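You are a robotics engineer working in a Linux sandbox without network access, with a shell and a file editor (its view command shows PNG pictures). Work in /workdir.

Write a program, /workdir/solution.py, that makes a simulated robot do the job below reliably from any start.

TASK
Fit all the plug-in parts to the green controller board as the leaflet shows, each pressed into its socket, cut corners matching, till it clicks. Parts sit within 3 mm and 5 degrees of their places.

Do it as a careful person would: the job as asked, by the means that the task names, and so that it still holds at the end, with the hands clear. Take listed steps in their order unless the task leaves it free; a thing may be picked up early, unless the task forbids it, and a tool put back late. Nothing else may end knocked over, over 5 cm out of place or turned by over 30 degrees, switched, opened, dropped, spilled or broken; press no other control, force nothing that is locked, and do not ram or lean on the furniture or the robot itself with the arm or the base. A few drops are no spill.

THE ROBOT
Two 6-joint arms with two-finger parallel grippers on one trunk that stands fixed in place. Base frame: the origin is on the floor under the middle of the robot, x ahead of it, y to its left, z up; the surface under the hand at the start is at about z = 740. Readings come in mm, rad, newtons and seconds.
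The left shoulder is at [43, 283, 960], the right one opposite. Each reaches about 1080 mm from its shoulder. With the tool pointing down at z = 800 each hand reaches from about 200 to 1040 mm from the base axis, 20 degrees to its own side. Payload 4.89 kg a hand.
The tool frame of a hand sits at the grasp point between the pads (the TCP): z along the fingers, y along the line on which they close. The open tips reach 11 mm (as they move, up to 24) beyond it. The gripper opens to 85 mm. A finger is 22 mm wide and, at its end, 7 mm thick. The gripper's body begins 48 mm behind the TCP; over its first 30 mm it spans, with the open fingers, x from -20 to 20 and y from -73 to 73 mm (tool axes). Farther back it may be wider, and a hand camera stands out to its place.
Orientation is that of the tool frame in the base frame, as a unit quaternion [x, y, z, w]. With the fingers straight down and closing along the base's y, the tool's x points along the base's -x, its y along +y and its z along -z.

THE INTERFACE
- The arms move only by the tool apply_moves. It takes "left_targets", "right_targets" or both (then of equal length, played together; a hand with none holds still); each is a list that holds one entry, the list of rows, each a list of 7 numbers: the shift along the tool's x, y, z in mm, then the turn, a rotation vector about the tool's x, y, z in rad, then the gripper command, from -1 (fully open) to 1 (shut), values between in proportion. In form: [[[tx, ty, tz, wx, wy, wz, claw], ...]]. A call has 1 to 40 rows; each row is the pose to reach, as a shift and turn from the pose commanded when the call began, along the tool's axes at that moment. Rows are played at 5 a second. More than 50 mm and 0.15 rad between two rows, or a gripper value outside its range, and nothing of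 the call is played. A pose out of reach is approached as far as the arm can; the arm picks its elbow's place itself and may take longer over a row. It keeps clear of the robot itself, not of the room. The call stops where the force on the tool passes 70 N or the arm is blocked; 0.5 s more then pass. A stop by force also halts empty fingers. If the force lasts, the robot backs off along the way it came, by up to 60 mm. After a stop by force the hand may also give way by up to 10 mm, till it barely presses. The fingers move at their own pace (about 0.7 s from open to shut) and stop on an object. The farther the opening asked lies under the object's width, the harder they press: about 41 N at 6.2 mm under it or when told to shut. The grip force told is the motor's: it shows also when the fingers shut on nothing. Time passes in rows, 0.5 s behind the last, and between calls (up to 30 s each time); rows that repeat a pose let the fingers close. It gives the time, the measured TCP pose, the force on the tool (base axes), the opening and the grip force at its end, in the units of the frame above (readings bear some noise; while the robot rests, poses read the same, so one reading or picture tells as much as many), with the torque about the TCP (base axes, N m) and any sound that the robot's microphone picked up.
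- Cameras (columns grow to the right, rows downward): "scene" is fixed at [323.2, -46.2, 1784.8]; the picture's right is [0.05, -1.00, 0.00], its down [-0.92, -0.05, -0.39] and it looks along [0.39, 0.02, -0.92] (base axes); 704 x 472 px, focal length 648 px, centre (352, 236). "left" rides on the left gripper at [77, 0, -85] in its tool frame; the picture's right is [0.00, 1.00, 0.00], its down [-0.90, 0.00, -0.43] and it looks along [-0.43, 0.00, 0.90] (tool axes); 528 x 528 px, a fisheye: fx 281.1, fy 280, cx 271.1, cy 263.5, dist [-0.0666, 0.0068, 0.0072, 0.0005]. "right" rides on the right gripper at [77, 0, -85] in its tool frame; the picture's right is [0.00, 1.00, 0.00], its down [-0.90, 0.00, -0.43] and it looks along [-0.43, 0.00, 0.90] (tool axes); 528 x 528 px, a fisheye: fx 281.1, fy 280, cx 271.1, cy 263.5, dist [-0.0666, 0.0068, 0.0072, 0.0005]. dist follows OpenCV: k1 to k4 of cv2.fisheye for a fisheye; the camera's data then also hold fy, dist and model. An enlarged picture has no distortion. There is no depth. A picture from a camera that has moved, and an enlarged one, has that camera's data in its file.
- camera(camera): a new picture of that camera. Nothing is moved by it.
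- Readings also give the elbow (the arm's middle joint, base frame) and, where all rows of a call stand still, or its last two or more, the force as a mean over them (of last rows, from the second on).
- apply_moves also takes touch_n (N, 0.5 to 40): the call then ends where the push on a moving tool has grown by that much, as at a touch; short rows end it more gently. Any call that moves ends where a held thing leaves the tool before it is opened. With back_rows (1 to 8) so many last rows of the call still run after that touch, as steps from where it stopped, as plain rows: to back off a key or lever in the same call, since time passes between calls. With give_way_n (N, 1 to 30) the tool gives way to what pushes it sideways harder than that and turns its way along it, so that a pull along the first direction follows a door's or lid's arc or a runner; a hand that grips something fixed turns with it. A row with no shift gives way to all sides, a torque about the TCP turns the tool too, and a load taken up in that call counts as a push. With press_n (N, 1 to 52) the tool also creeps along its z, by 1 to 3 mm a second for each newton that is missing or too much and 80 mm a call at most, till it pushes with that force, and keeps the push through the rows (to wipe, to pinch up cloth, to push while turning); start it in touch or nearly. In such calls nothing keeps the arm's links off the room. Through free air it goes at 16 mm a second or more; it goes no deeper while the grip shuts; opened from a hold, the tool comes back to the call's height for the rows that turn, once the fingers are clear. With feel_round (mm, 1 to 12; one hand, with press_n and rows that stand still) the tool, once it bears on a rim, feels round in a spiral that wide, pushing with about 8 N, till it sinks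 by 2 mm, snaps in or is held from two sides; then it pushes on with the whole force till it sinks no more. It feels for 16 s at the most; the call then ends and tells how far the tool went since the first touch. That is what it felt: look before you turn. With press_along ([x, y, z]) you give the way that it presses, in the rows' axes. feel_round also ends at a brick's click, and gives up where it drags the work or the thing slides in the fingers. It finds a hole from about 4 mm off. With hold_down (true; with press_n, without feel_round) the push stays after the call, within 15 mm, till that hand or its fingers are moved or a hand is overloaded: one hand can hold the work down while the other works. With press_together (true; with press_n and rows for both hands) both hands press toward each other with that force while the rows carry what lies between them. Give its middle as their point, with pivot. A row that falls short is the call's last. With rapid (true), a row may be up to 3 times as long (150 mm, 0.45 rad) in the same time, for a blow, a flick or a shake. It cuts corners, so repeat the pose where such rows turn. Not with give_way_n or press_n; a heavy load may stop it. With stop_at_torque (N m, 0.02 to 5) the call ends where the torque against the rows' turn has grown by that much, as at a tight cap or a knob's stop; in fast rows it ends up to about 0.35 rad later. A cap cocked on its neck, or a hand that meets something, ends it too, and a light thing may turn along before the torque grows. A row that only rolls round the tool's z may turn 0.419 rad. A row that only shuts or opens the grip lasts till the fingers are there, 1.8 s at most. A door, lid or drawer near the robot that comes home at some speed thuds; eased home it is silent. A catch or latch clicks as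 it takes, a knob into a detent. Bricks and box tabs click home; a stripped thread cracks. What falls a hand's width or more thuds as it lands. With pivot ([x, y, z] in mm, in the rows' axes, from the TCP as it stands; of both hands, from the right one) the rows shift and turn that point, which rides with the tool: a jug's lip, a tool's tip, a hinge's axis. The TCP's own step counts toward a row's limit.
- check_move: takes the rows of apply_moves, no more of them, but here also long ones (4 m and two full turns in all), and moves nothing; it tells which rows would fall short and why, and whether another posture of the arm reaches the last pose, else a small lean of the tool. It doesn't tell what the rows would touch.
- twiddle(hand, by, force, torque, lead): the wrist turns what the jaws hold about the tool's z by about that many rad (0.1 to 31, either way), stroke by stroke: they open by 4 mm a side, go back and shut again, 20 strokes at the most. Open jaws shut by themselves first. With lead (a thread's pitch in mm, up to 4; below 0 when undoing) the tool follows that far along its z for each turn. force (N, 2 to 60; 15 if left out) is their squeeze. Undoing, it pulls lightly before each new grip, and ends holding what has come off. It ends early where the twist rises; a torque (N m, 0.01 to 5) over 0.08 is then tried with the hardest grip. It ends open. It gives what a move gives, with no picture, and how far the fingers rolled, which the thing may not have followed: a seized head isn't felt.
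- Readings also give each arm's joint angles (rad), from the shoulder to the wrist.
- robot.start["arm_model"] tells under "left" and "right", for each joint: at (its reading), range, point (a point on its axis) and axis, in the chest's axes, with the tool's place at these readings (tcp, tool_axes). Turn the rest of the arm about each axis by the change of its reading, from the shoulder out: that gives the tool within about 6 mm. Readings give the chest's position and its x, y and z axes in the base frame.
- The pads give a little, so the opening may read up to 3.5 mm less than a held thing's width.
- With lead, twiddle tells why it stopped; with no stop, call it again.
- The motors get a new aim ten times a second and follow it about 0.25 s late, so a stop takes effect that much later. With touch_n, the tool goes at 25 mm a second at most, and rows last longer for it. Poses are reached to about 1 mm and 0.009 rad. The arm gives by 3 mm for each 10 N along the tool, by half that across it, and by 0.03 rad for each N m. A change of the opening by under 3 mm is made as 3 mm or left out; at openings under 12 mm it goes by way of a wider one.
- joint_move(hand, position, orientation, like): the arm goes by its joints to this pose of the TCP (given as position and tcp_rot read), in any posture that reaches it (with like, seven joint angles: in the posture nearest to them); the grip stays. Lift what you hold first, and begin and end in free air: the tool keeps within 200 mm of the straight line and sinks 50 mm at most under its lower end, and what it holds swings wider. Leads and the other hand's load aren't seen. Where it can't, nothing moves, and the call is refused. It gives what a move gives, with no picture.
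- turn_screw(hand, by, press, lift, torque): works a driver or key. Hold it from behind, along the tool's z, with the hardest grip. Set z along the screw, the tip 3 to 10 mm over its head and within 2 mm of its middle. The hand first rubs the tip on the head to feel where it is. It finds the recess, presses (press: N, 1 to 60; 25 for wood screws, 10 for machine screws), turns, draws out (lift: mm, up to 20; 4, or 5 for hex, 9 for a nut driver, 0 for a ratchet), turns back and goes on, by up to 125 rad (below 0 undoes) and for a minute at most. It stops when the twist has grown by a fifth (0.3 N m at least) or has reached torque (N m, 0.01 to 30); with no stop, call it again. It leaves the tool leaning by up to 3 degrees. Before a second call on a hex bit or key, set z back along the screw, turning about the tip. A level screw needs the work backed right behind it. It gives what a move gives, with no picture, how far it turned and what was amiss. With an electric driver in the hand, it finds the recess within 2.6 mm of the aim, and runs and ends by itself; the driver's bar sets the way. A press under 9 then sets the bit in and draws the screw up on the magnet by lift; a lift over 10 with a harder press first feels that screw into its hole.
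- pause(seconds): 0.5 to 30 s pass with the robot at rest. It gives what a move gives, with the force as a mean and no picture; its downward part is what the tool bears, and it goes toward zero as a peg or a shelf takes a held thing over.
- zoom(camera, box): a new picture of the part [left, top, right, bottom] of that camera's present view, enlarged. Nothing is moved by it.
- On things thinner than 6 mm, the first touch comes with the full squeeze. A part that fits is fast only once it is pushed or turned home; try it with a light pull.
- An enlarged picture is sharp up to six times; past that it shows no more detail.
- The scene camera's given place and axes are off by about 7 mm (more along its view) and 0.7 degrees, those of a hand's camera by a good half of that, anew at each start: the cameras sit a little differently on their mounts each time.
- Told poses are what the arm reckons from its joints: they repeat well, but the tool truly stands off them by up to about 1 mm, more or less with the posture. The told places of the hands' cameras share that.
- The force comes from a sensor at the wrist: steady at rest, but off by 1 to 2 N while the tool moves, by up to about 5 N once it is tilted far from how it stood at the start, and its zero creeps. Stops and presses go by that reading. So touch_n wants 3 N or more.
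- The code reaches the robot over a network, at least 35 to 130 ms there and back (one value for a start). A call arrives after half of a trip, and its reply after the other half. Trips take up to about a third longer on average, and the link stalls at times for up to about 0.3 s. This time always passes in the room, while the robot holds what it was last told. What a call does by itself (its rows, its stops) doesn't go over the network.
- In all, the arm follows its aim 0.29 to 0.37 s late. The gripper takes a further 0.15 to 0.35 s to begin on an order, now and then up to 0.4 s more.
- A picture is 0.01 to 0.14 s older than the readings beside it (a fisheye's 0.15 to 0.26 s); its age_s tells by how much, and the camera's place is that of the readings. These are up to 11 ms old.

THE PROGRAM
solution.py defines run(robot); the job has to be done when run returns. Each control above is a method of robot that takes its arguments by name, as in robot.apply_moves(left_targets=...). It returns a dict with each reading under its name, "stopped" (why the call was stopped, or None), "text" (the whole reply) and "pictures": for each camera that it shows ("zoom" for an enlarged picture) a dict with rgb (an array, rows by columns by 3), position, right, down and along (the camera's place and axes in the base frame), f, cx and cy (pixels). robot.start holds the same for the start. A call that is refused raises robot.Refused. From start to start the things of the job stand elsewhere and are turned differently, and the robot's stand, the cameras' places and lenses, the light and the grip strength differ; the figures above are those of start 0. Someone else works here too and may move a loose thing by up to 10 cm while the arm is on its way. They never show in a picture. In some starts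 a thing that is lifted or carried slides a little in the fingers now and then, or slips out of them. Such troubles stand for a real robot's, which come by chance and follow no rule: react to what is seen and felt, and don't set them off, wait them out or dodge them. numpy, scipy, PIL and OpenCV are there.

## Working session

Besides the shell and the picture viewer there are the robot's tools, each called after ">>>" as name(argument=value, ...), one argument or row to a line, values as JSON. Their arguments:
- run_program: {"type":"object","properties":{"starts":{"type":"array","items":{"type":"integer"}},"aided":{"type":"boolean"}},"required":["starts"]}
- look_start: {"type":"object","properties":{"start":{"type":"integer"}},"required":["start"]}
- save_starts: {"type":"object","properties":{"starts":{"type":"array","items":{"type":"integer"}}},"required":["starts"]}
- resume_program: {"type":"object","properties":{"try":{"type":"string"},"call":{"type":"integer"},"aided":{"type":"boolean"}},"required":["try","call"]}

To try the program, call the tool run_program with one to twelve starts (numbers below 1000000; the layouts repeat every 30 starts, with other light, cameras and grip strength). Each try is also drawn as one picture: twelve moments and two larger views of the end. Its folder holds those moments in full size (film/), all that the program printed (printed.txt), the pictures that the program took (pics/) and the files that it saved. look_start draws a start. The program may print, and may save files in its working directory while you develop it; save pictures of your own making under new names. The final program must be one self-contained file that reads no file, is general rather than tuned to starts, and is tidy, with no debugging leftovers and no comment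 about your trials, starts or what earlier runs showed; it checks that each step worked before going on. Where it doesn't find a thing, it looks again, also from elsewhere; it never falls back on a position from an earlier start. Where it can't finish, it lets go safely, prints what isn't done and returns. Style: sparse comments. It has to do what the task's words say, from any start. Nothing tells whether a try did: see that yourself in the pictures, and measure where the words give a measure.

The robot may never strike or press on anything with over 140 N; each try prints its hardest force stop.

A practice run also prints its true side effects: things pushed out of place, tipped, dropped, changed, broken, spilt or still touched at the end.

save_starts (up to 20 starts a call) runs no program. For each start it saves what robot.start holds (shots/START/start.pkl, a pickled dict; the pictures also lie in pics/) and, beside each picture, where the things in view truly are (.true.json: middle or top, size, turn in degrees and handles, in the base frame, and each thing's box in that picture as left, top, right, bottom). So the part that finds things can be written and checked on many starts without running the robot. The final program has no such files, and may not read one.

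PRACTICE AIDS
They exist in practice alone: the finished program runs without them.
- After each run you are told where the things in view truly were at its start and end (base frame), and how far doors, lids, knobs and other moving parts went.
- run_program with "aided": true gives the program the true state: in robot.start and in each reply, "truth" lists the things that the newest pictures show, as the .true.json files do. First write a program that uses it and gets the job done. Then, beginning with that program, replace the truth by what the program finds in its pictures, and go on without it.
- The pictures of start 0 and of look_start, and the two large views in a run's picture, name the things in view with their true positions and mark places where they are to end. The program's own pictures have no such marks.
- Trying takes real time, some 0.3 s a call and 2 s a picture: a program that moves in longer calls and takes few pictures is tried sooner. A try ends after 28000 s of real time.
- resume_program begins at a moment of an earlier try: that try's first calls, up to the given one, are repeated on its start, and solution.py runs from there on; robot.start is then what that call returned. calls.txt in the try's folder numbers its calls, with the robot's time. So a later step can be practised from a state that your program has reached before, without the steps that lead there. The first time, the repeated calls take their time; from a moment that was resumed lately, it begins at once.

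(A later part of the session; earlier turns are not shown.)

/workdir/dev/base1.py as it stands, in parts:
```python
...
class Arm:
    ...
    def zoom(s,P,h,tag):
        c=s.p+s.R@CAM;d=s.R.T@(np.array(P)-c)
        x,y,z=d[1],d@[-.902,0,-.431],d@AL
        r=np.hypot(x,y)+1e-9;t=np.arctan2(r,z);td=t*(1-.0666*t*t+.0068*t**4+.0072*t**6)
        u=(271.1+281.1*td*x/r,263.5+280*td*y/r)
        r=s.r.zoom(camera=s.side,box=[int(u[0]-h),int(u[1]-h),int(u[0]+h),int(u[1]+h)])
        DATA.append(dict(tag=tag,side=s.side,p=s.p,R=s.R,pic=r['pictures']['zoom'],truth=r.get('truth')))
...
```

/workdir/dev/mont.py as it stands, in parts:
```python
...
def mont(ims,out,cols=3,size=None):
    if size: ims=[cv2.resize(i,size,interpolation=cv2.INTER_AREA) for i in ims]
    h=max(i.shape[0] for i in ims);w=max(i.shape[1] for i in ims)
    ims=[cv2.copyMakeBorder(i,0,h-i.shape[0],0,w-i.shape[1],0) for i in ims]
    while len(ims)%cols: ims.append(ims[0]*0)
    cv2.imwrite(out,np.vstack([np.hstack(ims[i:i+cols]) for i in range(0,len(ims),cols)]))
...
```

```bash
cd /workdir; cat src/e_arm.py
```

```text
DOWN = np.diag([-1.0, 1.0, -1.0])
LENS = np.array([77.0, 0.0, -85.0])
OPEN = 85.2


def attitude(yaw, tilt=(0, 0, 0)):
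    return rot(tilt) @ rot(EZ * yaw) @ DOWN


def yaw_and_tilt(R):
    lean = swing(-EZ, R[:, 2])
    turn = lean.T @ R @ DOWN
    return np.arctan2(turn[1, 0], turn[0, 0]), rotvec(lean)


def tip_reach(opening):
    """How far the fingertips reach beyond the TCP."""
    return np.interp(opening, [17, 30, 42, 55, 70, OPEN], [24, 23.3, 22, 20, 16.3, 11])


def fingers(opening):
    tip, y = tip_reach(opening), opening / 2
    solids = []
    for side in (-1, 1):
        solids += [box(22, 7, tip - 6, tip, (0, side * (y + 3.5))), box(22, 13, tip - 38, tip - 6, (0, side * (y + 6.5))),
                   np.vstack([box(30, 22, tip - 42, tip - 38, (0, side * (y + 11))),
                              box(40, 33, tip - 56, tip - 43, (0, side * (y + 16.5))),
                              box(40, 50, -80, -55, (0, side * 45))])]
    return solids


def gripper(opening):
    return fingers(opening) + [box(40, 146, -100, -48), cylinder(42, -200, -90), box(82, 46, -120, -81, (61, 0)),
                               box(30, 36, -125, -81, (-40, 0))]


class Camera:
    """A hand camera: its lens, how it truly sits on its mount, and its colour cast."""

    def __init__(self, picture):
        self.f = np.array([picture['f'], picture['fy']])
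        self.centre, self.dist = np.array([picture['cx'], picture['cy']]), picture['dist']
        self.size = len(picture['rgb'])
        self.axes = np.array([picture['right'], picture['down'], picture['along']]).T
        self.mount = Pose(np.eye(3), np.zeros(3))
        self.cast = np.zeros(2)

    def box(self, ray, spread):
        """The square of the fisheye picture that lies within an angle of a ray, given in the camera's axes."""
        off = angle(unit(ray), EZ)
        middle = self.centre + self.f * unit(ray[:2]) * off * (1 + self.dist @ off ** np.array([2, 4, 6, 8]))
        half = np.clip(self.f[0] * spread, self.size / 12, self.size * 0.43)
        middle = middle.clip(half, self.size - half)
        return [int(v) for v in (*(middle - half), *(middle + half))]


class Hand:
    def __init__(self, robot, side):
        self.robot, self.side = robot, side
        self.opening, self.board, self.clicks = OPEN, None, 0
        self.read(robot.start)
        self.camera = Camera(robot.start['pictures'][side])
        self.camera_axes = self.pose.R.T @ self.camera.axes
        model = robot.start['arm_model'][side]
        base, shoulder, elbow, outer, inner = np.array(model['point'])[[0, 1, 3, 4, 5]]
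        across, bend = np.array(model['axis'])[[1, 5]]
        wrist = inner + bend * ((model['tcp'] - inner) @ bend)
        self.base = base + robot.start['chest position']
        self.upper = np.linalg.norm(np.cross(elbow - shoulder, across))
        self.fore = np.linalg.norm(np.cross(outer - elbow, across))
        self.offset, self.neck = (wrist - base) @ across, np.linalg.norm(wrist - inner)
        self.length = np.linalg.norm(model['tcp'] - wrist)
        self.roll_limit = model['range'][-1][1] - 0.08

    def read(self, reply):
        self.reply = reply
        self.clicks += 'snap' in str(reply.get('heard'))
        self.pose = Pose(Rotation.from_quat(reply[self.side + '_tcp_rot']).as_matrix(), reply[self.side + '_position'])
        self.width, self.force = reply[self.side + '_grip_width'], np.array(reply[self.side + '_wrist_force'])

    def posture(self, poses):
        """For tool poses: which are in reach, the wrist's roll, and points along the arm's outer links."""
        R, p = np.array([q.R for q in poses]), np.array([q.p for q in poses])
        wrist = p - self.length * R[..., 2]
        r = wrist - self.base
        heading = np.arctan2(r[:, 1], r[:, 0]) - np.arcsin((self.offset / np.hypot(r[:, 0], r[:, 1])).clip(-1, 1))
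        ahead = np.c_[np.cos(heading), np.sin(heading), 0 * heading]
        across = np.cross(EZ, ahead)
        bend = unit(np.cross(R[..., 2], across))
        inner = wrist - self.neck * bend
        outer = inner - self.offset * across
        span = np.linalg.norm(outer - self.base, axis=1)
        rise = np.arctan2((outer - self.base)[:, 2], ((outer - self.base) * ahead).sum(1))
        rise += np.arccos(((span ** 2 + self.upper ** 2 - self.fore ** 2) / (2 * span * self.upper)).clip(-1, 1))
        elbow = self.base + self.upper * (ahead * np.cos(rise)[:, None] + EZ * np.sin(rise)[:, None])
        roll = np.arctan2(-(bend * R[..., 1]).sum(1), -(bend * R[..., 0]).sum(1))
        links = np.stack([wrist, inner, outer] + [outer + (elbow - outer) * k for k in (0.2, 0.4, 0.6, 0.8, 1.0)], 1)
        x, y, z = np.moveaxis(links, 2, 0)
        at_trunk = ((x < np.interp(z, [860, 950], [235, 190])) & (np.abs(y) < 320) & (z < 1100)).any(1)
        fine = ((span > 230) & (span < self.upper + self.fore - 15) & (np.abs(roll) < self.roll_limit)
                & (np.abs((R[..., 2] * across).sum(1)) < 0.88) & ~at_trunk)
        return fine, roll, links

    def between(self, a, b, step=45.0):
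        """Poses along the straight way from a to b, turning the way round that the wrist can."""
        (yaw_a, tilt_a), (yaw_b, tilt_b) = yaw_and_tilt(a.R), yaw_and_tilt(b.R)
        roll_a, roll_b = self.posture([a, b])[1]
        yaw_b += 2 * np.pi * np.round((roll_b - roll_a - yaw_b + yaw_a) / (2 * np.pi))
        turn = np.hypot(yaw_b - yaw_a, np.linalg.norm(tilt_b - tilt_a))
        n = int(max(np.linalg.norm(b.p - a.p) / step, turn / 0.135)) + 1
        return [Pose(attitude(yaw_a + (yaw_b - yaw_a) * k, tilt_a + (tilt_b - tilt_a) * k), a.p + (b.p - a.p) * k)
                for k in np.arange(1, n + 1) / n]

    def rows(self, poses):
        here, claw = self.pose.inv(), float(np.clip(1 - 2 * self.opening / OPEN, -1, 1))
        rows = [[*map(float, (here * q).p), *map(float, rotvec((here * q).R)), claw] for q in poses]
        return {self.side + '_targets': [rows]}

    def play(self, poses, **options):
        """Goes through the poses, less than half a turn in a call; returns why it stopped early, or None."""
        while poses:
            n = next((k for k, q in enumerate(poses) if k == 38 or np.trace(self.pose.R.T @ q.R) < -0.7), len(poses))
            now, poses = poses[:n], poses[n:]
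            try:
                self.read(self.robot.apply_moves(**self.rows(now + now[-1:] * (2 * bool(poses))), **options))
            except self.robot.Refused as refusal:
                return str(refusal)
            if self.reply['stopped']:
                return self.reply['stopped']
        return None

    def follow(self, corners, step=45.0):
        legs = zip([self.pose] + corners, corners)
        return self.play([q for a, b in legs for q in self.between(a, b, step) + [b, b]])

    def feel(self, corners, beyond, force=4.0):
        """Follows the corners and goes on past the last until it touches, slowly at the end; tells how far it is short."""
        goal = corners[-1]
        way = unit(goal.p - ([self.pose] + corners)[-2].p)
        corners = [self.pose, *corners[:-1], goal.moved(-5 * way)]
        poses = [q for a, b in zip(corners, corners[1:]) for q in self.between(a, b, 5)]
        poses += [goal.moved(way * k) for k in (-3.5, *np.arange(-2, beyond + 0.1))]
        touched = self.play(poses + poses[-1:], touch_n=force) is not None
        return touched, (goal.p - self.pose.p) @ way

    def press(self, forces, rows=6, **options):
        """Pushes down with growing forces until something clicks, then takes the push off again."""
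        free, clicks = self.force, self.clicks
        for force in forces:
            aside = (self.force - free) * [0.15, 0.15, 0]
            self.play([self.pose.moved(aside)] * rows, press_n=force, press_along=(-self.pose.R[2]).tolist(), **options)
            if self.clicks > clicks:
                break
        for _ in range(5):
            excess = self.force - free
            if np.linalg.norm(excess) < 3.5:
                break
            self.play([self.pose.moved(excess * [0.15, 0.15, 0.3])] * 3)

    def grip(self, opening):
        self.opening = opening
        return self.play([self.pose] * 2)

    def view(self, point, radius):
        ray = self.camera_axes.T @ (self.pose.inv()(point) - LENS)
        box = self.camera.box(ray, np.arctan(radius / np.linalg.norm(ray)))
        picture = self.robot.zoom(camera=self.side, box=box)['pictures']['zoom']
        return View(picture, self.camera, [planes_of(self.pose(solid)) for solid in fingers(self.width)])
```

```bash
cd /workdir; cat src/i_job.py
```

```text
SWEEP_ROWS = (510, 470), (610, 650), (720, 830)
SWEEP_COLUMNS = {'left': ((80, 80), (250, 260), (400, 440)), 'right': ((-80, -80), (-210, -260), (-330, -440))}
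BENCH_MIDDLE = np.array([600.0, 0.0, 740.0])
PUSHES = 20, 30, 40, 47, 52


class Mishap(Exception):
    """A step didn't work out."""


TROUBLES = Mishap, ArithmeticError, LookupError, ValueError


class Job:
    def __init__(self, robot):
        self.hands = left, right = Hand(robot, 'left'), Hand(robot, 'right')
        left.other, right.other = right, left
        self.hand = self.scene = None
        self.part = self.grasp = self.snapshot = self.lost_at = None
        self.slid, self.false_finds = 0.0, []
        self.setbacks = self.vary = self.surveys = self.board_doubts = 0

    @property
    def fitted(self):
        return {part.socket[0]: part for part in self.scene.parts if part.socket} if self.scene else {}

    @property
    def load(self):
        return self.grasp and self.grasp.pose.inv()(self.part.kind.corners)

    def loose(self, kind):
        """The parts of a kind that are still to be fitted: strays on the board first, then the handiest."""
        scene = self.scene
        return sorted((part for part in scene.parts if part.kind is kind and not part.socket), key=lambda part: (
            not scene.on_board(part.pose.p), not part.upright, np.linalg.norm(part.pose.p - scene.board.p + EX * 150)))

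    def hands_for(self, place, loyalty=200):
        return sorted(self.hands, key=lambda h: abs(h.base[1] - place[1]) - loyalty * (h is self.hand))

    def screens(self):
        """What hides bits of the board: the fitted parts and a held one."""
        solids = [part.pose(part.kind.corners) for part in self.fitted.values()]
        return [planes_of(solid) for solid in solids + ([self.hand.pose(self.load)] if self.grasp else [])]

    def room(self):
        return Room(self.scene, self.part)

    # Moving

    def move(self, corners, step=45.0):
        if corners is None:
            raise Mishap('no free way for the arm')
        for tolerance in 2, 5:
            stopped = self.hand.follow(corners, step)
            if stopped:
                raise Mishap(stopped)
            if not corners or np.linalg.norm(self.hand.pose.p - corners[-1].p) < tolerance:
                return
            corners = corners[-1:]
        raise Mishap('the arm fell short')

    def reach(self, goal):
        self.move(self.room().route(self.hand, self.hand.pose, goal, self.hand.width, self.load))

    def rise(self):
        hand = self.hand
        room = Room(self.scene, self.grasp and self.part)
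        above = room.hover(hand.pose, hand.width, self.load, 0) or hand.pose.moved(EZ * 100)
        height = above.p[2] - hand.pose.p[2]
        if height > 0:
            self.move([hand.pose.moved(way_out(hand.pose) * min(height, 25)), above][:1 + (height > 26)], 12)

    def park(self):
        hand, goal = self.hand, PARK[self.hand.side]
        corners = self.room().route(hand, hand.pose, goal, hand.width) if self.scene else [goal]
        self.move([hand.pose.moved(EZ * max(goal.p[2] - hand.pose.p[2], 0)), goal] if corners is None else corners)

    def use(self, hand):
        if self.hand not in (None, hand):
            self.park()
        self.hand = hand

    def look(self, point, direction, distance, radius):
        """A view of a point from about that direction, in a list that is empty if the hand can't get there."""
        room = self.room()
        for steeper in 0, 0.5, 2:
            corners = room.vantage(self.hand, point, unit(direction + EZ * steeper), distance)
            if corners is not None:
                self.move(corners)
                return [self.hand.view(point, radius)]
        return []

    # Getting to know the bench

    def sweep(self, hand):
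        """Views of a hand's half of the bench from a safe height, and one view of the bench's middle."""
        self.use(hand)
        self.park()
        hand.opening = OPEN
        close, wide, middle, aside = [], [], None, self.surveys % 3
        for row, (x, look_x) in enumerate(SWEEP_ROWS):
            for y, look_y in SWEEP_COLUMNS[hand.side][::1 if row == 1 else -1]:
                self.move([Pose(DOWN, (x - 30 * aside, y * (1 - 0.08 * aside), 1080))])
                target = np.array([look_x, look_y, BENCH_MIDDLE[2]])
                close.append(hand.view(target, 190))
                if row == 1 and abs(y) < 100:
                    middle = hand.view(BENCH_MIDDLE, 300)
                elif row != 1 and abs(y) > 300:
                    wide.append(hand.view(target + [-30, np.sign(y) * 120, 0], 330))
        hand.camera.cast = colour_cast(close)
        return close, wide, middle

    def table_height(self):
        hand, scene = self.hand, self.scene
        spot = next(self.room().spots(scene.board.p - EX * 150))
        goal = Pose(DOWN, spot + EZ * tip_reach(20))
        hand.opening = 20
        self.reach(goal.moved(EZ * 60))
        hand.feel([goal.moved(EZ * 8), goal.moved(EZ * 3)], 14)
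        height = hand.pose.p[2] - tip_reach(hand.width)
        self.rise()
        return height

    def calibrate(self, hand):
        """Learns how the hand's camera sits and where the board is for this hand; returns the views taken."""
        self.use(hand)
        board, views = self.scene.board, []
        board = board.moved(EZ * (self.table_height() + RIM_HEIGHT - board.p[2]))
        hand.opening = OPEN
        for angles in ((0, 10), (80, -12), (-80, 25), (0, -15)), ((40, 20), (-40, -10), (0, 0)):
            for yaw, lean in rad(angles):
                R = rot(EZ * yaw) @ rot(-EY * lean) @ DOWN
                goal = Pose(R, board.p - R @ (LENS + rot(-EY * rad(10)) @ EZ * 290))
                corners = self.room().route(hand, hand.pose, goal, OPEN)
                if corners is not None:
                    self.move(corners)
                    views.append(hand.view(board.p, 150))
            if len(views) > 2:
                hand.board, good = calibrate(hand.camera, views, board, 0.15)
                if good:
                    return views
        raise Mishap("the board's sockets can't be made out")

    def relocate(self, hand):
        """Learns anew where the board is for a hand whose camera is known; returns the views taken."""
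        self.use(hand)
        board = self.scene.board.moved(EZ * (hand.board.p[2] - self.scene.board.p[2]))
        views = self.look(board.p, EZ - 0.2 * EX, 280, 150)
        for view in views:
            board = match_board(view, board, 10, rad([-2, -1, 0, 1, 2]), 1.0, self.fitted)[1]
            hand.board = track_board(view, board, self.fitted, self.screens(), 0.03)[0]
        return views

    def survey(self):
        """Maps the bench, the board and the parts, keeping only what is known to be fitted."""
        fitted, known = self.fitted, all(hand.board for hand in self.hands)
        sweeps = {hand: self.sweep(hand) for hand in sorted(self.hands, key=lambda h: h is not self.hand)}
        self.surveys += 1
        close, wide = ([view for sweep in sweeps.values() for view in sweep[k]] for k in (0, 1))
        middles = [sweep[2] for sweep in sweeps.values()]
        around = self.scene.board if known else level(BENCH_MIDDLE + EZ * RIM_HEIGHT)
        turns = rad(np.arange(-45, 46, 1.5) if known else np.arange(0, 360, 3))
        found = [match_board(view, around, 200, turns, 2.0, fitted) for view in middles]
        overview = close + wide + middles
        self.scene = Scene(overview, max(found, key=lambda f: f[0])[1], fitted.values(), self.false_finds)
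        for hand in list(sweeps)[::-1]:
            close += self.relocate(hand) if known else self.calibrate(hand)
        left, right = (hand.board for hand in self.hands)
        self.scene = Scene(overview, Pose(left.R, (left.p + right.p) / 2), fitted.values(), self.false_finds)
        self.scene.find_parts(close, anywhere=False)

    def forget(self, part, place):
        self.scene.parts.remove(part)
        self.part, self.grasp, self.lost_at = None, None, place

    def search_round(self, place):
        place = np.r_[place[:2], self.scene.table + 10]
        self.use(self.hands_for(place)[0])
        views = [view for side in ((-0.25, 0.3, 1), (0.1, 0, 1), (-0.25, -0.3, 1)) for view in self.look(place, np.array(side), 300, 170)]
        if views:
            self.scene.find_parts(views, anywhere=self.scene.on_board(place))

    def search(self, kind):
        """Looks again for a kind of part: close over odd things, the trays and the board, and in turn over the whole bench."""
        if self.setbacks % 2:
            self.survey()
        places = self.scene.unexplained()
        while places and not self.loose(kind):
            self.search_round(places[0])
            places = [place for place in places if np.linalg.norm(place - places[0]) > 80]
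        for x in -250, 250, 0:
            if not self.loose(kind):
                self.search_round(self.scene.board(EX * x))
        if not self.loose(kind):
            raise Mishap(f'no {kind.name} in sight')

    def examine(self, part):
        """Takes a close look at a part from two sides, to know its pose and the side of its cut corners."""
        top = part.pose.R[:, 2] * [1, 1, 0]
        if np.linalg.norm(top) > 0.5:
            side, slant = unit(np.cross(EZ, top)), EZ - 0.3 * unit(top)
        else:
            side, slant = part.pose.R[:, 0] * 1.5, EZ
        views = [view for k in (0.5, -0.5) for view in self.look(part.pose.p, slant + k * side, 170, 55)]
        if len(views) < 2:
            views += self.look(part.pose.p, EZ - 0.5 * EX, 200, 55)
        sightings = sightings_of(views, part.pose.p)
        if not sightings:
            raise Mishap(f'no way to look at the {part.kind.name}')
        fit = best_fit(part.kind, sightings, self.scene.floors(part.pose.p), True)
        if (fit.quality < 0.6 or self.scene.buried(fit) or best_colour(fit, sightings) is not part.kind
                or is_lead_plug(fit, sightings, self.scene.table)):
            self.false_finds.append((part.kind, part.pose.p))
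            self.forget(part, part.pose.p)
            raise Mishap(f'the {part.kind.name} is not where it was seen')
        part.pose, part.examined = key_side(fit, sightings, part.pose), True

    # Handling a part

    def plan(self, part):
        """The hand, the plan and the route for the next thing to do with a part."""
        room = self.room()
        for plans in choices(room, part, self.vary):
            first = 0 if not plans or plans[0].up is None else self.vary * (len(plans) // 7 + 1) % len(plans)
            for hand in self.hands_for(part.pose.p, 300):
                for plan in plans[first:] + plans[:first]:
                    corners = room.way_to(hand, plan)
                    if corners is not None:
                        return hand, plan, corners
        self.nudge(part)
        raise Mishap(f'no room to take the {part.kind.name}')

    def nudge(self, part):
        """Pushes a part that is hemmed in toward more open ground."""
        room = self.room()
        pushes = room.nudges(part)
        first = self.setbacks % 4 * len(pushes) // 6
        for hand, (begin, shift) in product(self.hands_for(part.pose.p), pushes[first:] + pushes[:first]):
            above = room.arm_clear(hand, [begin, begin.moved(shift)]) and room.hover(begin, 0)
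            corners = above and Room(self.scene).route(hand, hand.pose, above.moved(EZ * 15), 0)
            if corners:
                self.use(hand)
                hand.grip(0)
                self.move(corners)
                if hand.feel([begin], 0)[1] < 2:
                    short = hand.feel([begin.moved(shift)], 0, 6)[1]
                    part.pose = part.pose.moved(shift - unit(shift) * short)
                    self.move([hand.pose.moved(-3 * unit(shift))])
                return

    def last_look(self, plan):
        """Makes sure from just above that the part is still there, and aims at it."""
        hand, part = self.hand, plan.part
        if self.room().sees(hand.pose(LENS), part.pose.p):
            sightings = [Sighting(hand.view(part.pose.p, 45), part.pose.p)]
            fit = Fit(part.kind, part.pose, sightings, (2, 2, 0.15, 0.01, 0.01, 0.06))
            if fit.edge_share < 0.4 - 0.05 * self.setbacks or np.linalg.norm(fit.pose.p - part.pose.p) > 4:
                raise Mishap(f'the {part.kind.name} is not as expected')
            part.pose = fit.pose

    def take(self, plan, corners):
        hand, part = self.hand, plan.part
        hand.grip(plan.opening)
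        self.move(corners)
        self.last_look(plan)
        tool = plan.tool
        entry = tool.moved(way_out(tool) * 22)
        self.move([Pose(tool.R, [*entry.p[:2], hand.pose.p[2]])])
        touched, short = hand.feel([entry, tool], 0)
        if touched and short > 2.5:
            raise Mishap('the fingers met something')
        if touched:
            hand.play([hand.pose.moved(way_out(tool) * 1.5)] * 2)
        part.examined = False
        hand.grip(0)
        if not -3.6 < hand.width - plan.grasp.width < 2:
            hand.grip(plan.opening)
            raise Mishap(f"the fingers didn't close on the {part.kind.name} as meant")
        held = hand.pose.inv() * Pose(plan.tilt @ part.pose.R, part.pose.p)
        expected = plan.grasp.pose.inv()
        held = Pose(expected.R, [held.p[0], expected.p[1], held.p[2]])
        self.grasp, self.slid = plan.grasp.shifted(held.inv()), 0.0
        view = hand.view(hand.pose(held.p), 45)
        self.snapshot = Snapshot(part.kind, hand.pose, held, view)
        if plan.up is None and part.kind.name in LETTERING and reads_backward(part.kind, hand.pose * held, view):
            self.grasp = self.grasp.shifted(HALF_TURN * self.grasp.pose)
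        self.rise()

    def holding(self):
        return self.hand.width > 4

    def confirm_held(self):
        if 'left the tool' in str(self.hand.reply['stopped']) or not self.holding():
            raise Mishap(f'the {self.part.kind.name} has slipped out')

    def check_hold(self):
        """Finds how the part sits between the fingers; tells whether it has shifted."""
        hand, kind, held = self.hand, self.part.kind, self.grasp.pose.inv()
        self.confirm_held()
        view = hand.view(hand.pose(held.p), 45)
        slip = self.snapshot.slip(view)
        if slip:
            self.slid += np.linalg.norm(slip(self.load) - self.load, axis=1).max()
            self.grasp = self.grasp.shifted((slip * held).inv())
            self.snapshot = Snapshot(kind, hand.pose, slip * held, view)
        return slip is not None

    def release(self, gap):
        self.hand.grip(self.grasp.span + gap)
        self.part.pose, self.grasp = self.hand.pose * self.grasp.pose.inv(), None
        self.rise()

    def put_down(self, up):
        """Puts the held part on a free place of the table, if it can with its direction up on top."""
        hand, part, room = self.hand, self.part, self.room()
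        rest = None
        for _ in range(4):
            if not self.check_hold() and rest:
                break
            on_top = self.grasp.pose.R @ hand.pose.R[2]
            ups = [up, *sorted(part.kind.rests, key=lambda u: -u @ on_top)[:3], on_top]
            landings = (room.landing(hand, hand.pose, part.kind, self.grasp, u, self.setbacks, picky)
                        for u in ups for picky in (True, False))
            rest, corners = next(filter(None, landings), (None, None))
            self.move(corners)
        tool = rest * self.grasp.pose
        self.move([Pose(tool.R, [*tool.p[:2], hand.pose.p[2]])])
        touched, short = hand.feel([tool], 4 + min(self.slid, 10), 3.5)
        self.confirm_held()
        if short > (12 if self.slid else 7):
            self.rise()
            raise Mishap('the place for the part is not free')
        self.release(10)
        part.pose, part.examined = rest, touched and abs(short) < 2.5 and not self.slid and not self.setbacks

    # Fitting a part

    def line_up(self, socket):
        """Brings the held part over its socket and returns the tool's pose with the part's foot at the rim."""
        hand, part, room = self.hand, self.part, self.room()

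        def at_rim():
            return seat(hand.board, socket).moved(EZ * SEATED) * self.grasp.pose

        self.reach(room.hover(at_rim(), self.grasp.width, self.load))
        self.check_hold()
        view = hand.view(seat(hand.board, socket).p, 70)
        board, share = track_board(view, hand.board, self.fitted, self.screens())
        if share > 0.5:
            hand.board = board
        elif self.board_doubts == 0:
            self.board_doubts = 1
            raise Mishap('the board is not as expected')
        tool = at_rim()
        if self.slid > 4.5:
            raise Mishap(f'the {part.kind.name} has shifted in the fingers')
        if not room.admits(tool.moved(-EZ * (SEATED - 1.5)), self.grasp.width + 5):
            raise Mishap('the fingers have no room at the socket')
        self.move([Pose(tool.R, [*tool.p[:2], hand.pose.p[2]])])
        return tool

    def enter(self, socket, spread):
        """Lowers the plug, feels for the hole and pushes; tells whether the plug has gone in."""
        hand, clicks = self.hand, self.hand.clicks
        tool = self.line_up(socket)
        _, short = hand.feel([tool], SEATED)
        self.confirm_held()
        if -3.2 < short < 5 and hand.clicks == clicks:
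            hand.press([12], 2, feel_round=spread)
        # The black sockets' contacts grip right below the rim, the others only near the bottom.
        if hand.clicks == clicks and tool.p[2] - hand.pose.p[2] > (-0.3 if socket[0] in BLACK_SOCKETS else 3.2):
            hand.press(PUSHES, hold_down=True)
        if hand.clicks > clicks and socket[0] in BLACK_SOCKETS:
            hand.press([25, 38], hold_down=True)
        return hand.clicks > clicks or tool.p[2] - hand.pose.p[2] > 3.2

    def fit(self, socket):
        part, clicks = self.part, self.hand.clicks
        for attempt in range(4 if self.setbacks else 2):
            if attempt == 2 and part.kind.keyed:
                self.grasp = self.grasp.shifted(HALF_TURN * self.grasp.pose)
            if self.enter(socket, 3 + attempt % 2 * 2):
                break
            self.rise()
            if self.slid:
                raise Mishap(f'the {part.kind.name} has shifted in the fingers')
        else:
            raise Mishap(f"the {part.kind.name} doesn't go in")
        self.release(7)
        part.pose, part.clicked = seat(self.hand.board, socket), self.hand.clicks > clicks
        self.finish(socket)

    def press_on_top(self, socket):
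        hand, part, clicks = self.hand, self.part, self.hand.clicks
        home = seat(hand.board, socket)
        top = home(np.array([-3.5 * (part.kind.name == 'timer'), 0, part.kind.solids[-1][1][:, 2].max()]))
        tool = Pose(home.R @ fitting_grasp(part.kind, np.sign(home.R[:, 1] @ hand.pose.R[:, 1]) or 1).pose.R, top + EZ * tip_reach(0))
        hand.grip(0)
        self.reach(tool.moved(EZ * 30))
        touched, short = hand.feel([tool.moved(EZ * 12), tool.moved(EZ * 5)], 8)
        if touched and short < 2:
            hand.press(PUSHES, hold_down=True)
        part.clicked |= hand.clicks > clicks
        self.move([hand.pose.moved(EZ * 20)], 12)
        hand.grip(40)

    def finish(self, socket):
        """Presses a part that stands in its socket home, unless it has clicked, and looks whether it sits there."""
        part = self.part
        if not part.clicked:
            self.press_on_top(socket)
        home = seat(self.hand.board, socket)
        fit = Fit(part.kind, home, [Sighting(self.hand.view(home.p, 45), home.p)], (0.5, 0.5, 0.5, 0.02, 0.02, 0.02))
        if fit.edge_share < 0.35 or np.linalg.norm(fit.pose.p - home.p) > 2:
            self.examine(part)
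            if np.linalg.norm(part.pose.p - home.p) > 2.5 or angle(part.pose.R[:, 2], EZ) > rad(5):
                part.clicked = False
                raise Mishap(f"the {part.kind.name} doesn't sit in its socket")
        if not part.clicked:
            print(f'{socket[0]}: it sits and was pressed with all the force, but no click was heard')
        part.pose, part.socket = home, socket

    # The job

    def advance(self, socket):
        """Does the next thing that brings a part into a socket."""
        kind = KINDS[socket[1]]
        self.part = None
        self.rise()
        if self.board_doubts == 1:
            self.board_doubts = 2
            self.survey()
        if self.lost_at is not None:
            place, self.lost_at = self.lost_at, None
            self.search_round(place)
        if not self.loose(kind):
            self.search(kind)
        loose = self.loose(kind)
        part = self.part = loose[self.setbacks // 5 % len(loose)]
        if not part.examined:
            self.use(self.hands_for(part.pose.p)[self.setbacks % 4 == 3])
            self.examine(part)
        offset = part.pose.p - seat(self.hand.board, socket).p
        if part.upright and np.linalg.norm(offset[:2]) < 2.5 and offset[2] < 5.5 and self.setbacks % 3 == 1:
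            return self.finish(socket)
        hand, plan, corners = self.plan(part)
        self.use(hand)
        self.take(plan, corners)
        if plan.up is None:
            self.fit(socket)
        else:
            self.put_down(plan.up)

    def recover(self):
        """Gets the hand empty and up into free air."""
        hand, part = self.hand, self.part
        if part:
            part.examined = False
        if self.grasp:
            hand.play([hand.pose] * 2)
            if not self.holding():
                self.forget(part, hand.pose.p)
        try:
            self.rise()
            if self.grasp:
                self.put_down(EZ)
        except TROUBLES as mishap:
            print('while recovering:', mishap)
            if self.grasp:
                self.let_go()

    def let_go(self):
        hand = self.hand
        if self.holding():
            hand.feel([hand.pose.moved(EZ * (self.scene.table - hand.pose(self.load)[:, 2].min()))], 3)
            hand.grip(hand.width + 12)
        self.forget(self.part, hand.pose.p)
        hand.follow([hand.pose.moved(EZ * 60)], 12)

    def fill(self, socket):
        self.setbacks = self.vary = self.board_doubts = steps = 0
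        while socket[0] not in self.fitted and self.setbacks < 12:
            try:
                self.advance(socket)
                self.vary, steps = 0, steps + 1
                if steps > 3:
                    self.vary = self.setbacks = self.setbacks + 1
                    steps = 1
            except TROUBLES as mishap:
                print(f'{socket[0]}: {mishap}')
                self.vary = self.setbacks = self.setbacks + 1
                steps = 0
                self.recover()

    def begin(self):
        for _ in range(3):
            try:
                for self.hand in self.hands:
                    self.park()
                return self.survey()
            except TROUBLES as mishap:
                print('while surveying:', mishap)
        raise Mishap("the bench can't be mapped")

    def run(self):
        self.begin()
        for socket in PLAN * 2:
            self.fill(socket)
        self.part = None
        self.park()


def run(robot):
    job = Job(robot)
    try:
        job.run()
    except TROUBLES as mishap:
        print('Giving up:', mishap)
    missing = [label for label, _, _, _ in PLAN if label not in job.fitted]
    print('Not done: ' + ', '.join(missing) if missing else 'All parts are fitted.')
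```

```bash
cd /workdir; for s in 20 21 22 23; do echo == $s; cat runs/035_start$s/printed.txt | cut -c1-200; wc -l runs/035_start$s/calls.txt; ls runs/035_start$s/pics | tail -4; ls runs/035_start$s/film; done; cat dev/mont.py; cat dev/x_debug.py
```

```text
== 20
K1: the relay is not as expected
K1: the relay is not where it was seen
All parts are fitted.
985 runs/035_start20/calls.txt
996_zoom.json
996_zoom.png
998_zoom.json
998_zoom.png
00_0s.png
01_44s.png
02_84s.png
03_179s.png
04_287s.png
05_442s.png
06_615s.png
07_847s.png
08_1049s.png
09_1299s.png
10_1522s.png
11_1830s.png
== 21
BZ1: the buzzer is not where it was seen
RED 1: row 1 steps farther than a row can; nothing moved
RED 1: row 1 steps farther than a row can; nothing moved
All parts are fitted.
1020 runs/035_start21/calls.txt
994_zoom.json
994_zoom.png
996_zoom.json
996_zoom.png
00_0s.png
01_33s.png
02_87s.png
03_202s.png
04_306s.png
05_425s.png
06_662s.png
07_915s.png
08_1129s.png
09_1324s.png
10_1632s.png
11_1902s.png
== 22
GREEN 2: the arm fell short
GREEN 2: the arm fell short
All parts are fitted.
989 runs/035_start22/calls.txt
994_zoom.json
994_zoom.png
998_zoom.json
998_zoom.png
00_0s.png
01_45s.png
02_100s.png
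03_185s.png
04_291s.png
05_449s.png
06_694s.png
07_903s.png
08_1115s.png
09_1313s.png
10_1617s.png
11_1942s.png
== 23
All parts are fitted.
872 runs/035_start23/calls.txt
921_zoom.json
921_zoom.png
932_zoom.json
932_zoom.png
00_0s.png
01_45s.png
02_90s.png
03_192s.png
04_267s.png
05_421s.png
06_585s.png
07_848s.png
08_993s.png
09_1224s.png
10_1432s.png
11_1674s.png
import sys,cv2,numpy as np,glob
def mont(ims,out,cols=3,size=None):
    if size: ims=[cv2.resize(i,size,interpolation=cv2.INTER_AREA) for i in ims]
    h=max(i.shape[0] for i in ims);w=max(i.shape[1] for i in ims)
    ims=[cv2.copyMakeBorder(i,0,h-i.shape[0],0,w-i.shape[1],0) for i in ims]
    while len(ims)%cols: ims.append(ims[0]*0)
    cv2.imwrite(out,np.vstack([np.hstack(ims[i:i+cols]) for i in range(0,len(ims),cols)]))
if __name__=='__main__':
    cols=int(sys.argv[1]);sz=int(sys.argv[2])
    fs=sum([sorted(glob.glob(a)) for a in sys.argv[3:]],[])
    ims=[cv2.imread(f) for f in fs]
    if sz: ims=[cv2.resize(i,(sz,int(sz*i.shape[0]/i.shape[1])),interpolation=cv2.INTER_AREA) for i in ims]
    for i,f in zip(ims,fs): cv2.putText(i,f.split('/')[-1][:-4],(3,14),0,.45,(0,255,255),1)
    mont(ims,'/workdir/pics/m.png',cols)


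# ---- development tracing
import pickle,time,traceback
np.set_printoptions(precision=1,suppress=True,linewidth=200)
LIMIT=4200
class Tap:
    def __init__(s,r): s.r=r;s.start=r.start;s.t=0;s.n=0;s.Refused=r.Refused;s.truth={};s.pics=0
    def __getattr__(s,n):
        def f(**kw):
            r=getattr(s.r,n)(**kw);s.n+=1
            s.t=r.get('time',s.t)
            if s.t>LIMIT: raise KeyboardInterrupt
            if n=='zoom': s.pics=getattr(s,'pics',0)+1
            if r.get('truth'): s.truth=r['truth']
            if r.get('heard') or (r.get('stopped') and 'as much as was asked' not in r['stopped'] and 'sank' not in r['stopped']): log('   !',r.get('heard'),str(r.get('stopped'))[:150],{k:v for k,v in kw.items() if k in('press_n','touch_n')})
            if 'out of reach' in r['text']: log('   ! SHORT',r['text'][r['text'].index('out of reach'):][:130].split('\n')[0])
            return r
        return f
LOG=open('log.txt','w')
def log(*a):
    print('%6.1f #%d p%d'%(TAP.t,TAP.n,getattr(TAP,'pics',0)),*a,file=LOG,flush=True)
def vs_truth(kind,pose):
    T=[t for t in TAP.truth if all(w in t['name'] for w in kind.name.split())]
    if not T: return ''
    t=min(T,key=lambda t:np.linalg.norm(pose.p-t['centre']))
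    return 'err %s tilt %s/%.0f'%(pose.p-t['centre'],t.get('tilt'),np.degrees(angle(pose.R[:,2],EZ)))
def wrap(o,name,after=None,before=None):
    g=isinstance(o,dict);f=o[name] if g else getattr(o,name)
    def w(*a,**k):
        t=time.process_time()
        if before: before(*a)
        r=f(*a,**k)
        if after: after(r,time.process_time()-t,*a)
        return r
    o.__setitem__(name,w) if g else setattr(o,name,w)
LAST={}
def keepfit(r,t,s,*a):
    LAST['fit']=s
wrap(Fit,'__init__',keepfit)
def q(f): return 'e%.2f c%.2f'%(f.edge_share,f.colour_share)
wrap(globals(),'best_fit',lambda r,t,*a:LAST.update(best=r))
wrap(globals(),'calibrate',lambda r,t,c,V,*a:log('calib',len(V),r[0].p,r[1],c.mount.p,np.degrees(rotvec(c.mount.R))))
wrap(globals(),'track_board',lambda r,t,v,b,*a:log('  track',r[0].p-b.p,'%.2f deg share %.2f'%(np.degrees(rotvec(r[0].R@b.R.T)[2]),r[1])))
def true_in_hand():
    k,tool,held=JOB.part.kind,JOB.hand.pose,JOB.grasp.pose.inv()
    T=[x for x in TAP.truth if all(w in x['name'] for w in k.name.split())];T=T and min(T,key=lambda x:np.linalg.norm(tool(held.p)-x['centre']))
    return T,('true %s tilt %s/%.0f'%(tool.inv()(np.array(T['centre'],float))-held.p,T['tilt'],np.degrees(angle((tool*held).R[:,2],EZ))) if T else '')
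def held_log(r,t,S,v):
    tool,held=JOB.hand.pose,JOB.grasp.pose.inv();T,tr=true_in_hand()
    g=lambda m:'g%.2f'%S.agreement(v.told*S.tool_in_view*m,v)
    log('  hold','MOVED' if r else 'same',g(level([0,0,0])),*(('->',g(r),r(held.p)-held.p,'%.0f'%np.degrees(rotvec(r.R))[1]) if r else ()),tr,'w%.1f'%JOB.hand.width)
    pickle.dump(dict(kind=JOB.part.kind.name,tool=(tool.R,tool.p),held=(held.R,held.p),pic=TAP.pics,ref=LAST['ref'],truth=T,mount=(v.camera.mount.R,v.camera.mount.p),cast=v.camera.cast,width=JOB.hand.width,t=TAP.t),HOLDS);HOLDS.flush()
HOLDS=open('holds.pkl','wb')
wrap(Snapshot,'slip',held_log)
wrap(Snapshot,'__init__',lambda r,t,s,*a:(LAST.update(ref=TAP.pics),log('  snap w%.0f'%s.weights.sum(),true_in_hand()[1])))
def keepjob(s,*a):
    global JOB
    JOB=s
wrap(Job,'__init__',None,keepjob)
wrap(globals(),'key_side',lambda r,t,f,S,e:log('examine',f.kind.name,r.p,'up',r.R[2],q(f),len(S),'moved',r.p-e.p,'flip' if (r.R*e.R).sum()<1 else '',vs_truth(f.kind,r)))
wrap(Job,'table_height',lambda r,t,s:log('table',s.hand.side,'%.2f'%r))
wrap(Job,'survey',lambda r,t,s:log('survey cpu %.0f'%t,len(s.scene.parts),'lack',[k.name for k in KINDS.values() if s.scene.lacking(k)]))
wrap(Job,'search_round',lambda r,t,s,p:log('search cpu %.0f'%t,'lack',[k.name for k in KINDS.values() if s.scene.lacking(k)]))
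wrap(Job,'plan',lambda r,t,s,p:log('plan',r[0].side,'fit' if r[1].up is None else 'stand' if r[1].up[2]>.9 else 'shift',p.pose.p,'w%.1f f%.0f gap%.0f lean%.0f'%(r[1].grasp.width,r[1].grasp.firmness,r[1].opening-r[1].grasp.span,np.degrees(leaning(r[1].tool.R))),'dn' if r[1].tool.R[2,0]<0 else 'up','cpu %.1f'%t))
wrap(Job,'nudge',lambda r,t,s,p:log('NUDGE cpu %.0f'%t,p.pose.p))
wrap(Job,'last_look',lambda r,t,s,p:log('  last',*((q(LAST['fit']),p.part.pose.p-LAST['p'],vs_truth(p.part.kind,p.part.pose)) if LAST['fit'] else ('hidden',))),lambda s,p:LAST.update(p=p.part.pose.p,fit=None))
wrap(Job,'finish',lambda r,t,s,k:log('  seated',s.part.clicked,q(LAST['fit']),LAST['fit'].pose.p-s.part.pose.p,vs_truth(s.part.kind,s.part.pose)))
wrap(Job,'take',lambda r,t,s,p,c:log('  took w%.1f'%s.hand.width))
wrap(Job,'line_up',lambda r,t,s,k:LAST.update(rim=r))
wrap(Job,'enter',lambda r,t,s,*a:log('  enter',r,s.hand.pose.p-LAST['rim'].p))
wrap(Job,'fill',None,lambda s,k:k[0] in s.fitted or log('=====',k[0]))
wrap(Job,'recover',None,lambda s:log('RECOVER',str(sys.exc_info()[1]),*[n+' '+q(LAST[n]) for n in('fit','best') if LAST.get(n)]))
wrap(Hand,'feel',lambda r,t,s,*a:log('  feel',r[0],'%.1f'%r[1],s.force))
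wrap(Hand,'press',lambda r,t,s,f,*a:log('  press',f[0],s.pose.p-LAST['pp'],s.force),lambda s,*a:LAST.update(pp=s.pose.p))
import sys
_run=run
def run(robot):
    global TAP
    TAP=Tap(robot)
    try: _run(TAP)
    except BaseException: traceback.print_exc(file=LOG);traceback.print_exc(limit=-2);LOG.flush()
    import resource;log('end cpu %.0f mem %d'%(time.process_time(),resource.getrusage(0).ru_maxrss/1000))
wrap(globals(),'reads_backward',lambda r,t,*a:r and log('  BACKWARD'))
```

```bash
cd /workdir; export OMP_NUM_THREADS=1 OPENBLAS_NUM_THREADS=1; for s in 20 21 22 23; do ls runs/035_start$s/pics/*.png | sed 's/.*\///' | sort -n | tail -3; done; python3 - <<'E'
import glob,cv2,sys,re
sys.path.insert(0,'dev')
from mont import mont
ims=[]
for s in (20,21,22,23):
    fs=sorted(glob.glob(f'runs/035_start{s}/pics/*zoom.png'),key=lambda f:int(f.split('/')[-1].split('_')[0]))
    print(len(fs),fs[-1])
    for f in fs[-2:]:
        i=cv2.imread(f);i=cv2.resize(i,(440,440));cv2.putText(i,f'{s} '+f.split('/')[-1],(3,14),0,.5,(0,255,255),1);ims.append(i)
mont(ims,'pics/m.png',4)
E
sed -n 1,87p src/b_models.py
```

```text
1040_zoom.png
1041_zoom.png
1047_zoom.png
1067_zoom.png
1068_zoom.png
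1080_zoom.png
1040_zoom.png
1041_zoom.png
1052_zoom.png
920_zoom.png
921_zoom.png
932_zoom.png
274 runs/035_start20/pics/1047_zoom.png
283 runs/035_start21/pics/1080_zoom.png
270 runs/035_start22/pics/1052_zoom.png
238 runs/035_start23/pics/932_zoom.png
class Kind(Shape):
    """A plug-in part. Its frame: origin in the middle, z up when fitted, cut corners toward +y."""

    def __init__(self, name, foot, cut, solids, marks):
        drop = EZ * max(v[:, 2].max() for _, v in solids) / 2
        super().__init__([(m, v - drop) for m, v in solids], [('mark', v - drop) for v in marks])
        self.name, self.keyed = name, cut > 0
        self.rim = outline(foot[0] + 5.2, foot[1] + 5.2, cut and cut + 1.55)
        self.material = np.array([MATERIALS.index(m) for m, _ in solids])
        self.colour, self.round = solids[-1][0], len(solids[-1][1]) > 8
        self.foot = -drop
        self.shoulder = self.solids[-1][1][:, 2].min()
        self.rests = self.resting_normals()
        self.radius = np.linalg.norm(self.corners, axis=1).max()

    def resting_normals(self):
        """For each side of the part, its up direction when it lies on that side."""
        planes = planes_of(self.corners)
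        rests = []
        for down in (-EY, EY, -EX, EX, -EZ, EZ):
            reach = planes[:, :3] @ down
            rests.append(-planes[np.argmin(np.where(reach > 0.01, -planes[:, 3] / np.maximum(reach, 0.01), np.inf)), :3])
        return rests


def block(name, colour, size, foot, cut, marks=()):
    solids = [(colour, plug(*foot, cut)), (colour, box(*size[:2], PLUG, size[2]))]
    return Kind(name, foot, cut, solids, marks)


def terminal(name, colour, ways):
    width = 7.6 * ways
    screws = [cylinder(2.7, 23.9, 24.2, at=(7.6 * (i + 0.5) - width / 2, 0)) for i in range(ways)]
    return block(name, colour, (width, 14.8, 24), (width - 4.5, 10.5), 3, screws)


def module(name, colour, pcb, foot, cut, body, marks=()):
    solids = [('cream', plug(*foot, cut)), ('cream', box(foot[0] + 4.5, foot[1] + 4.3, PLUG, 11)),
              ('pcb', box(*pcb, 11, 12.5)), (colour, body)]
    return Kind(name, foot, cut, solids, marks)


def lamp(colour):
    return module(colour + ' lamp', colour, (17, 16), (10.5, 8.5), 2.6, dome(7.3, 12.5, 31.5))


# For each material: the two ends of its range of log(R/G), log(B/G), a tolerance, and limits of its log brightness.
TINTS = {
    'table': ((-0.27, 0.17), (-0.35, 0.21), 0.08, 3.5, 6), 'grey': ((0, 0), (-0.04, 0.03), 0.09, 4.3, 6),
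    'white': ((0.02, -0.02), (-0.03, 0.02), 0.09, 4.7, 6), 'black': ((0, 0), (-0.05, 0.03), 0.12, 0, 4.9),
    'cream': ((0, -0.04), (-0.04, -0.14), 0.11, 4.3, 6), 'pcb': ((-0.22, -0.1), (-0.85, -0.5), 0.17, 0, 5.3),
    'green': ((-0.32, -0.24), (-1.3, -0.85), 0.2, 3.8, 6), 'red': ((0.45, -0.03), (1.5, -0.1), 0.2, 0, 6),
    'orange': ((0.3, -0.3), (0.72, -0.9), 0.17, 0, 6), 'yellow': ((0.1, -0.5), (0.22, -2), 0.17, 0, 6),
    'blue': ((-0.22, 0.38), (-0.55, 0.7), 0.15, 0, 6)}
MATERIALS = list(TINTS)
PLUG = 7.0
KINDS = {k.name: k for k in [
    block('timer', 'grey', (39.8, 14.6, 32.6), (35.4, 10.5), 3, [cylinder(4, 32.5, 33.6, at=(12.3, 0))]),
    module('buzzer', 'black', (25, 24), (14.5, 10.5), 3, cylinder(11.5, 12.5, 25.7),
           [box(4.2, 0.9, 25.6, 25.8, at=(7, 0)), box(0.9, 4.2, 25.6, 25.8, at=(7, 0))]),
    module('relay', 'blue', (25, 19), (18.5, 8.5), 2.6, box(18.8, 15.4, 12.5, 27.9)),
    block('orange fuse', 'orange', (25.9, 11.6, 24), (21.4, 7.4), 0),
    block('red fuse', 'red', (25.9, 11.6, 24), (21.4, 7.4), 0),
    lamp('red'), lamp('yellow'), lamp('green'),
    block('coding block', 'white', (14.9, 12.6, 24.9), (10.5, 8.5), 0),
    terminal('orange terminal', 'orange', 2), terminal('grey terminal', 'grey', 4), terminal('green terminal', 'green', 3)]}

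# Not a part, but much like the coding block.
LEAD_PLUG = Kind('lead plug', (10, 10.4), 0, [
    ('white', plug(10, 10.4, 0, 9.6)), ('white', stack((circle(4.3), 28.8), (circle(2.9), 39.2))), ('white', box(13.4, 14, 9.6, 28.8))], [])

# On top of the parts without cut corners: the text, its width and height, and whether it is light (1) or dark (-1).
LETTERING = {'red fuse': ('10 A', 14.6, 5.4, 1), 'orange fuse': ('5 A', 14.6, 7.0, 1), 'coding block': ('CODE', 12.0, 3.4, -1)}

# The leaflet's steps in order: socket label, part, and the socket's place on the board
# (x to the right, y toward the cut corners, z = 0 at the sockets' rims).
PLAN = [
    ('BZ1', 'buzzer', 96, 48), ('TIMER', 'timer', -88, 48),
    ('K1', 'relay', -30, 48), ('K2', 'relay', 9, 48), ('K3', 'relay', 48, 48),
    ('F2', 'red fuse', -64, 0), ('F1', 'orange fuse', -102, 0),
    ('GREEN 1', 'green lamp', 28, 0), ('GREEN 2', 'green lamp', 55, 0),
    ('YELLOW 1', 'yellow lamp', 1, 0), ('YELLOW 2', 'yellow lamp', 109, 0),
    ('RED 1', 'red lamp', -26, 0), ('RED 2', 'red lamp', 82, 0),
    ('CALL KEYS', 'grey terminal', 6, -48), ('12 V IN', 'orange terminal', -34, -48), ('CODE', 'coding block', -106, -48),
    ('OUT A', 'green terminal', 54, -48), ('OUT B', 'green terminal', 98, -48)]
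```

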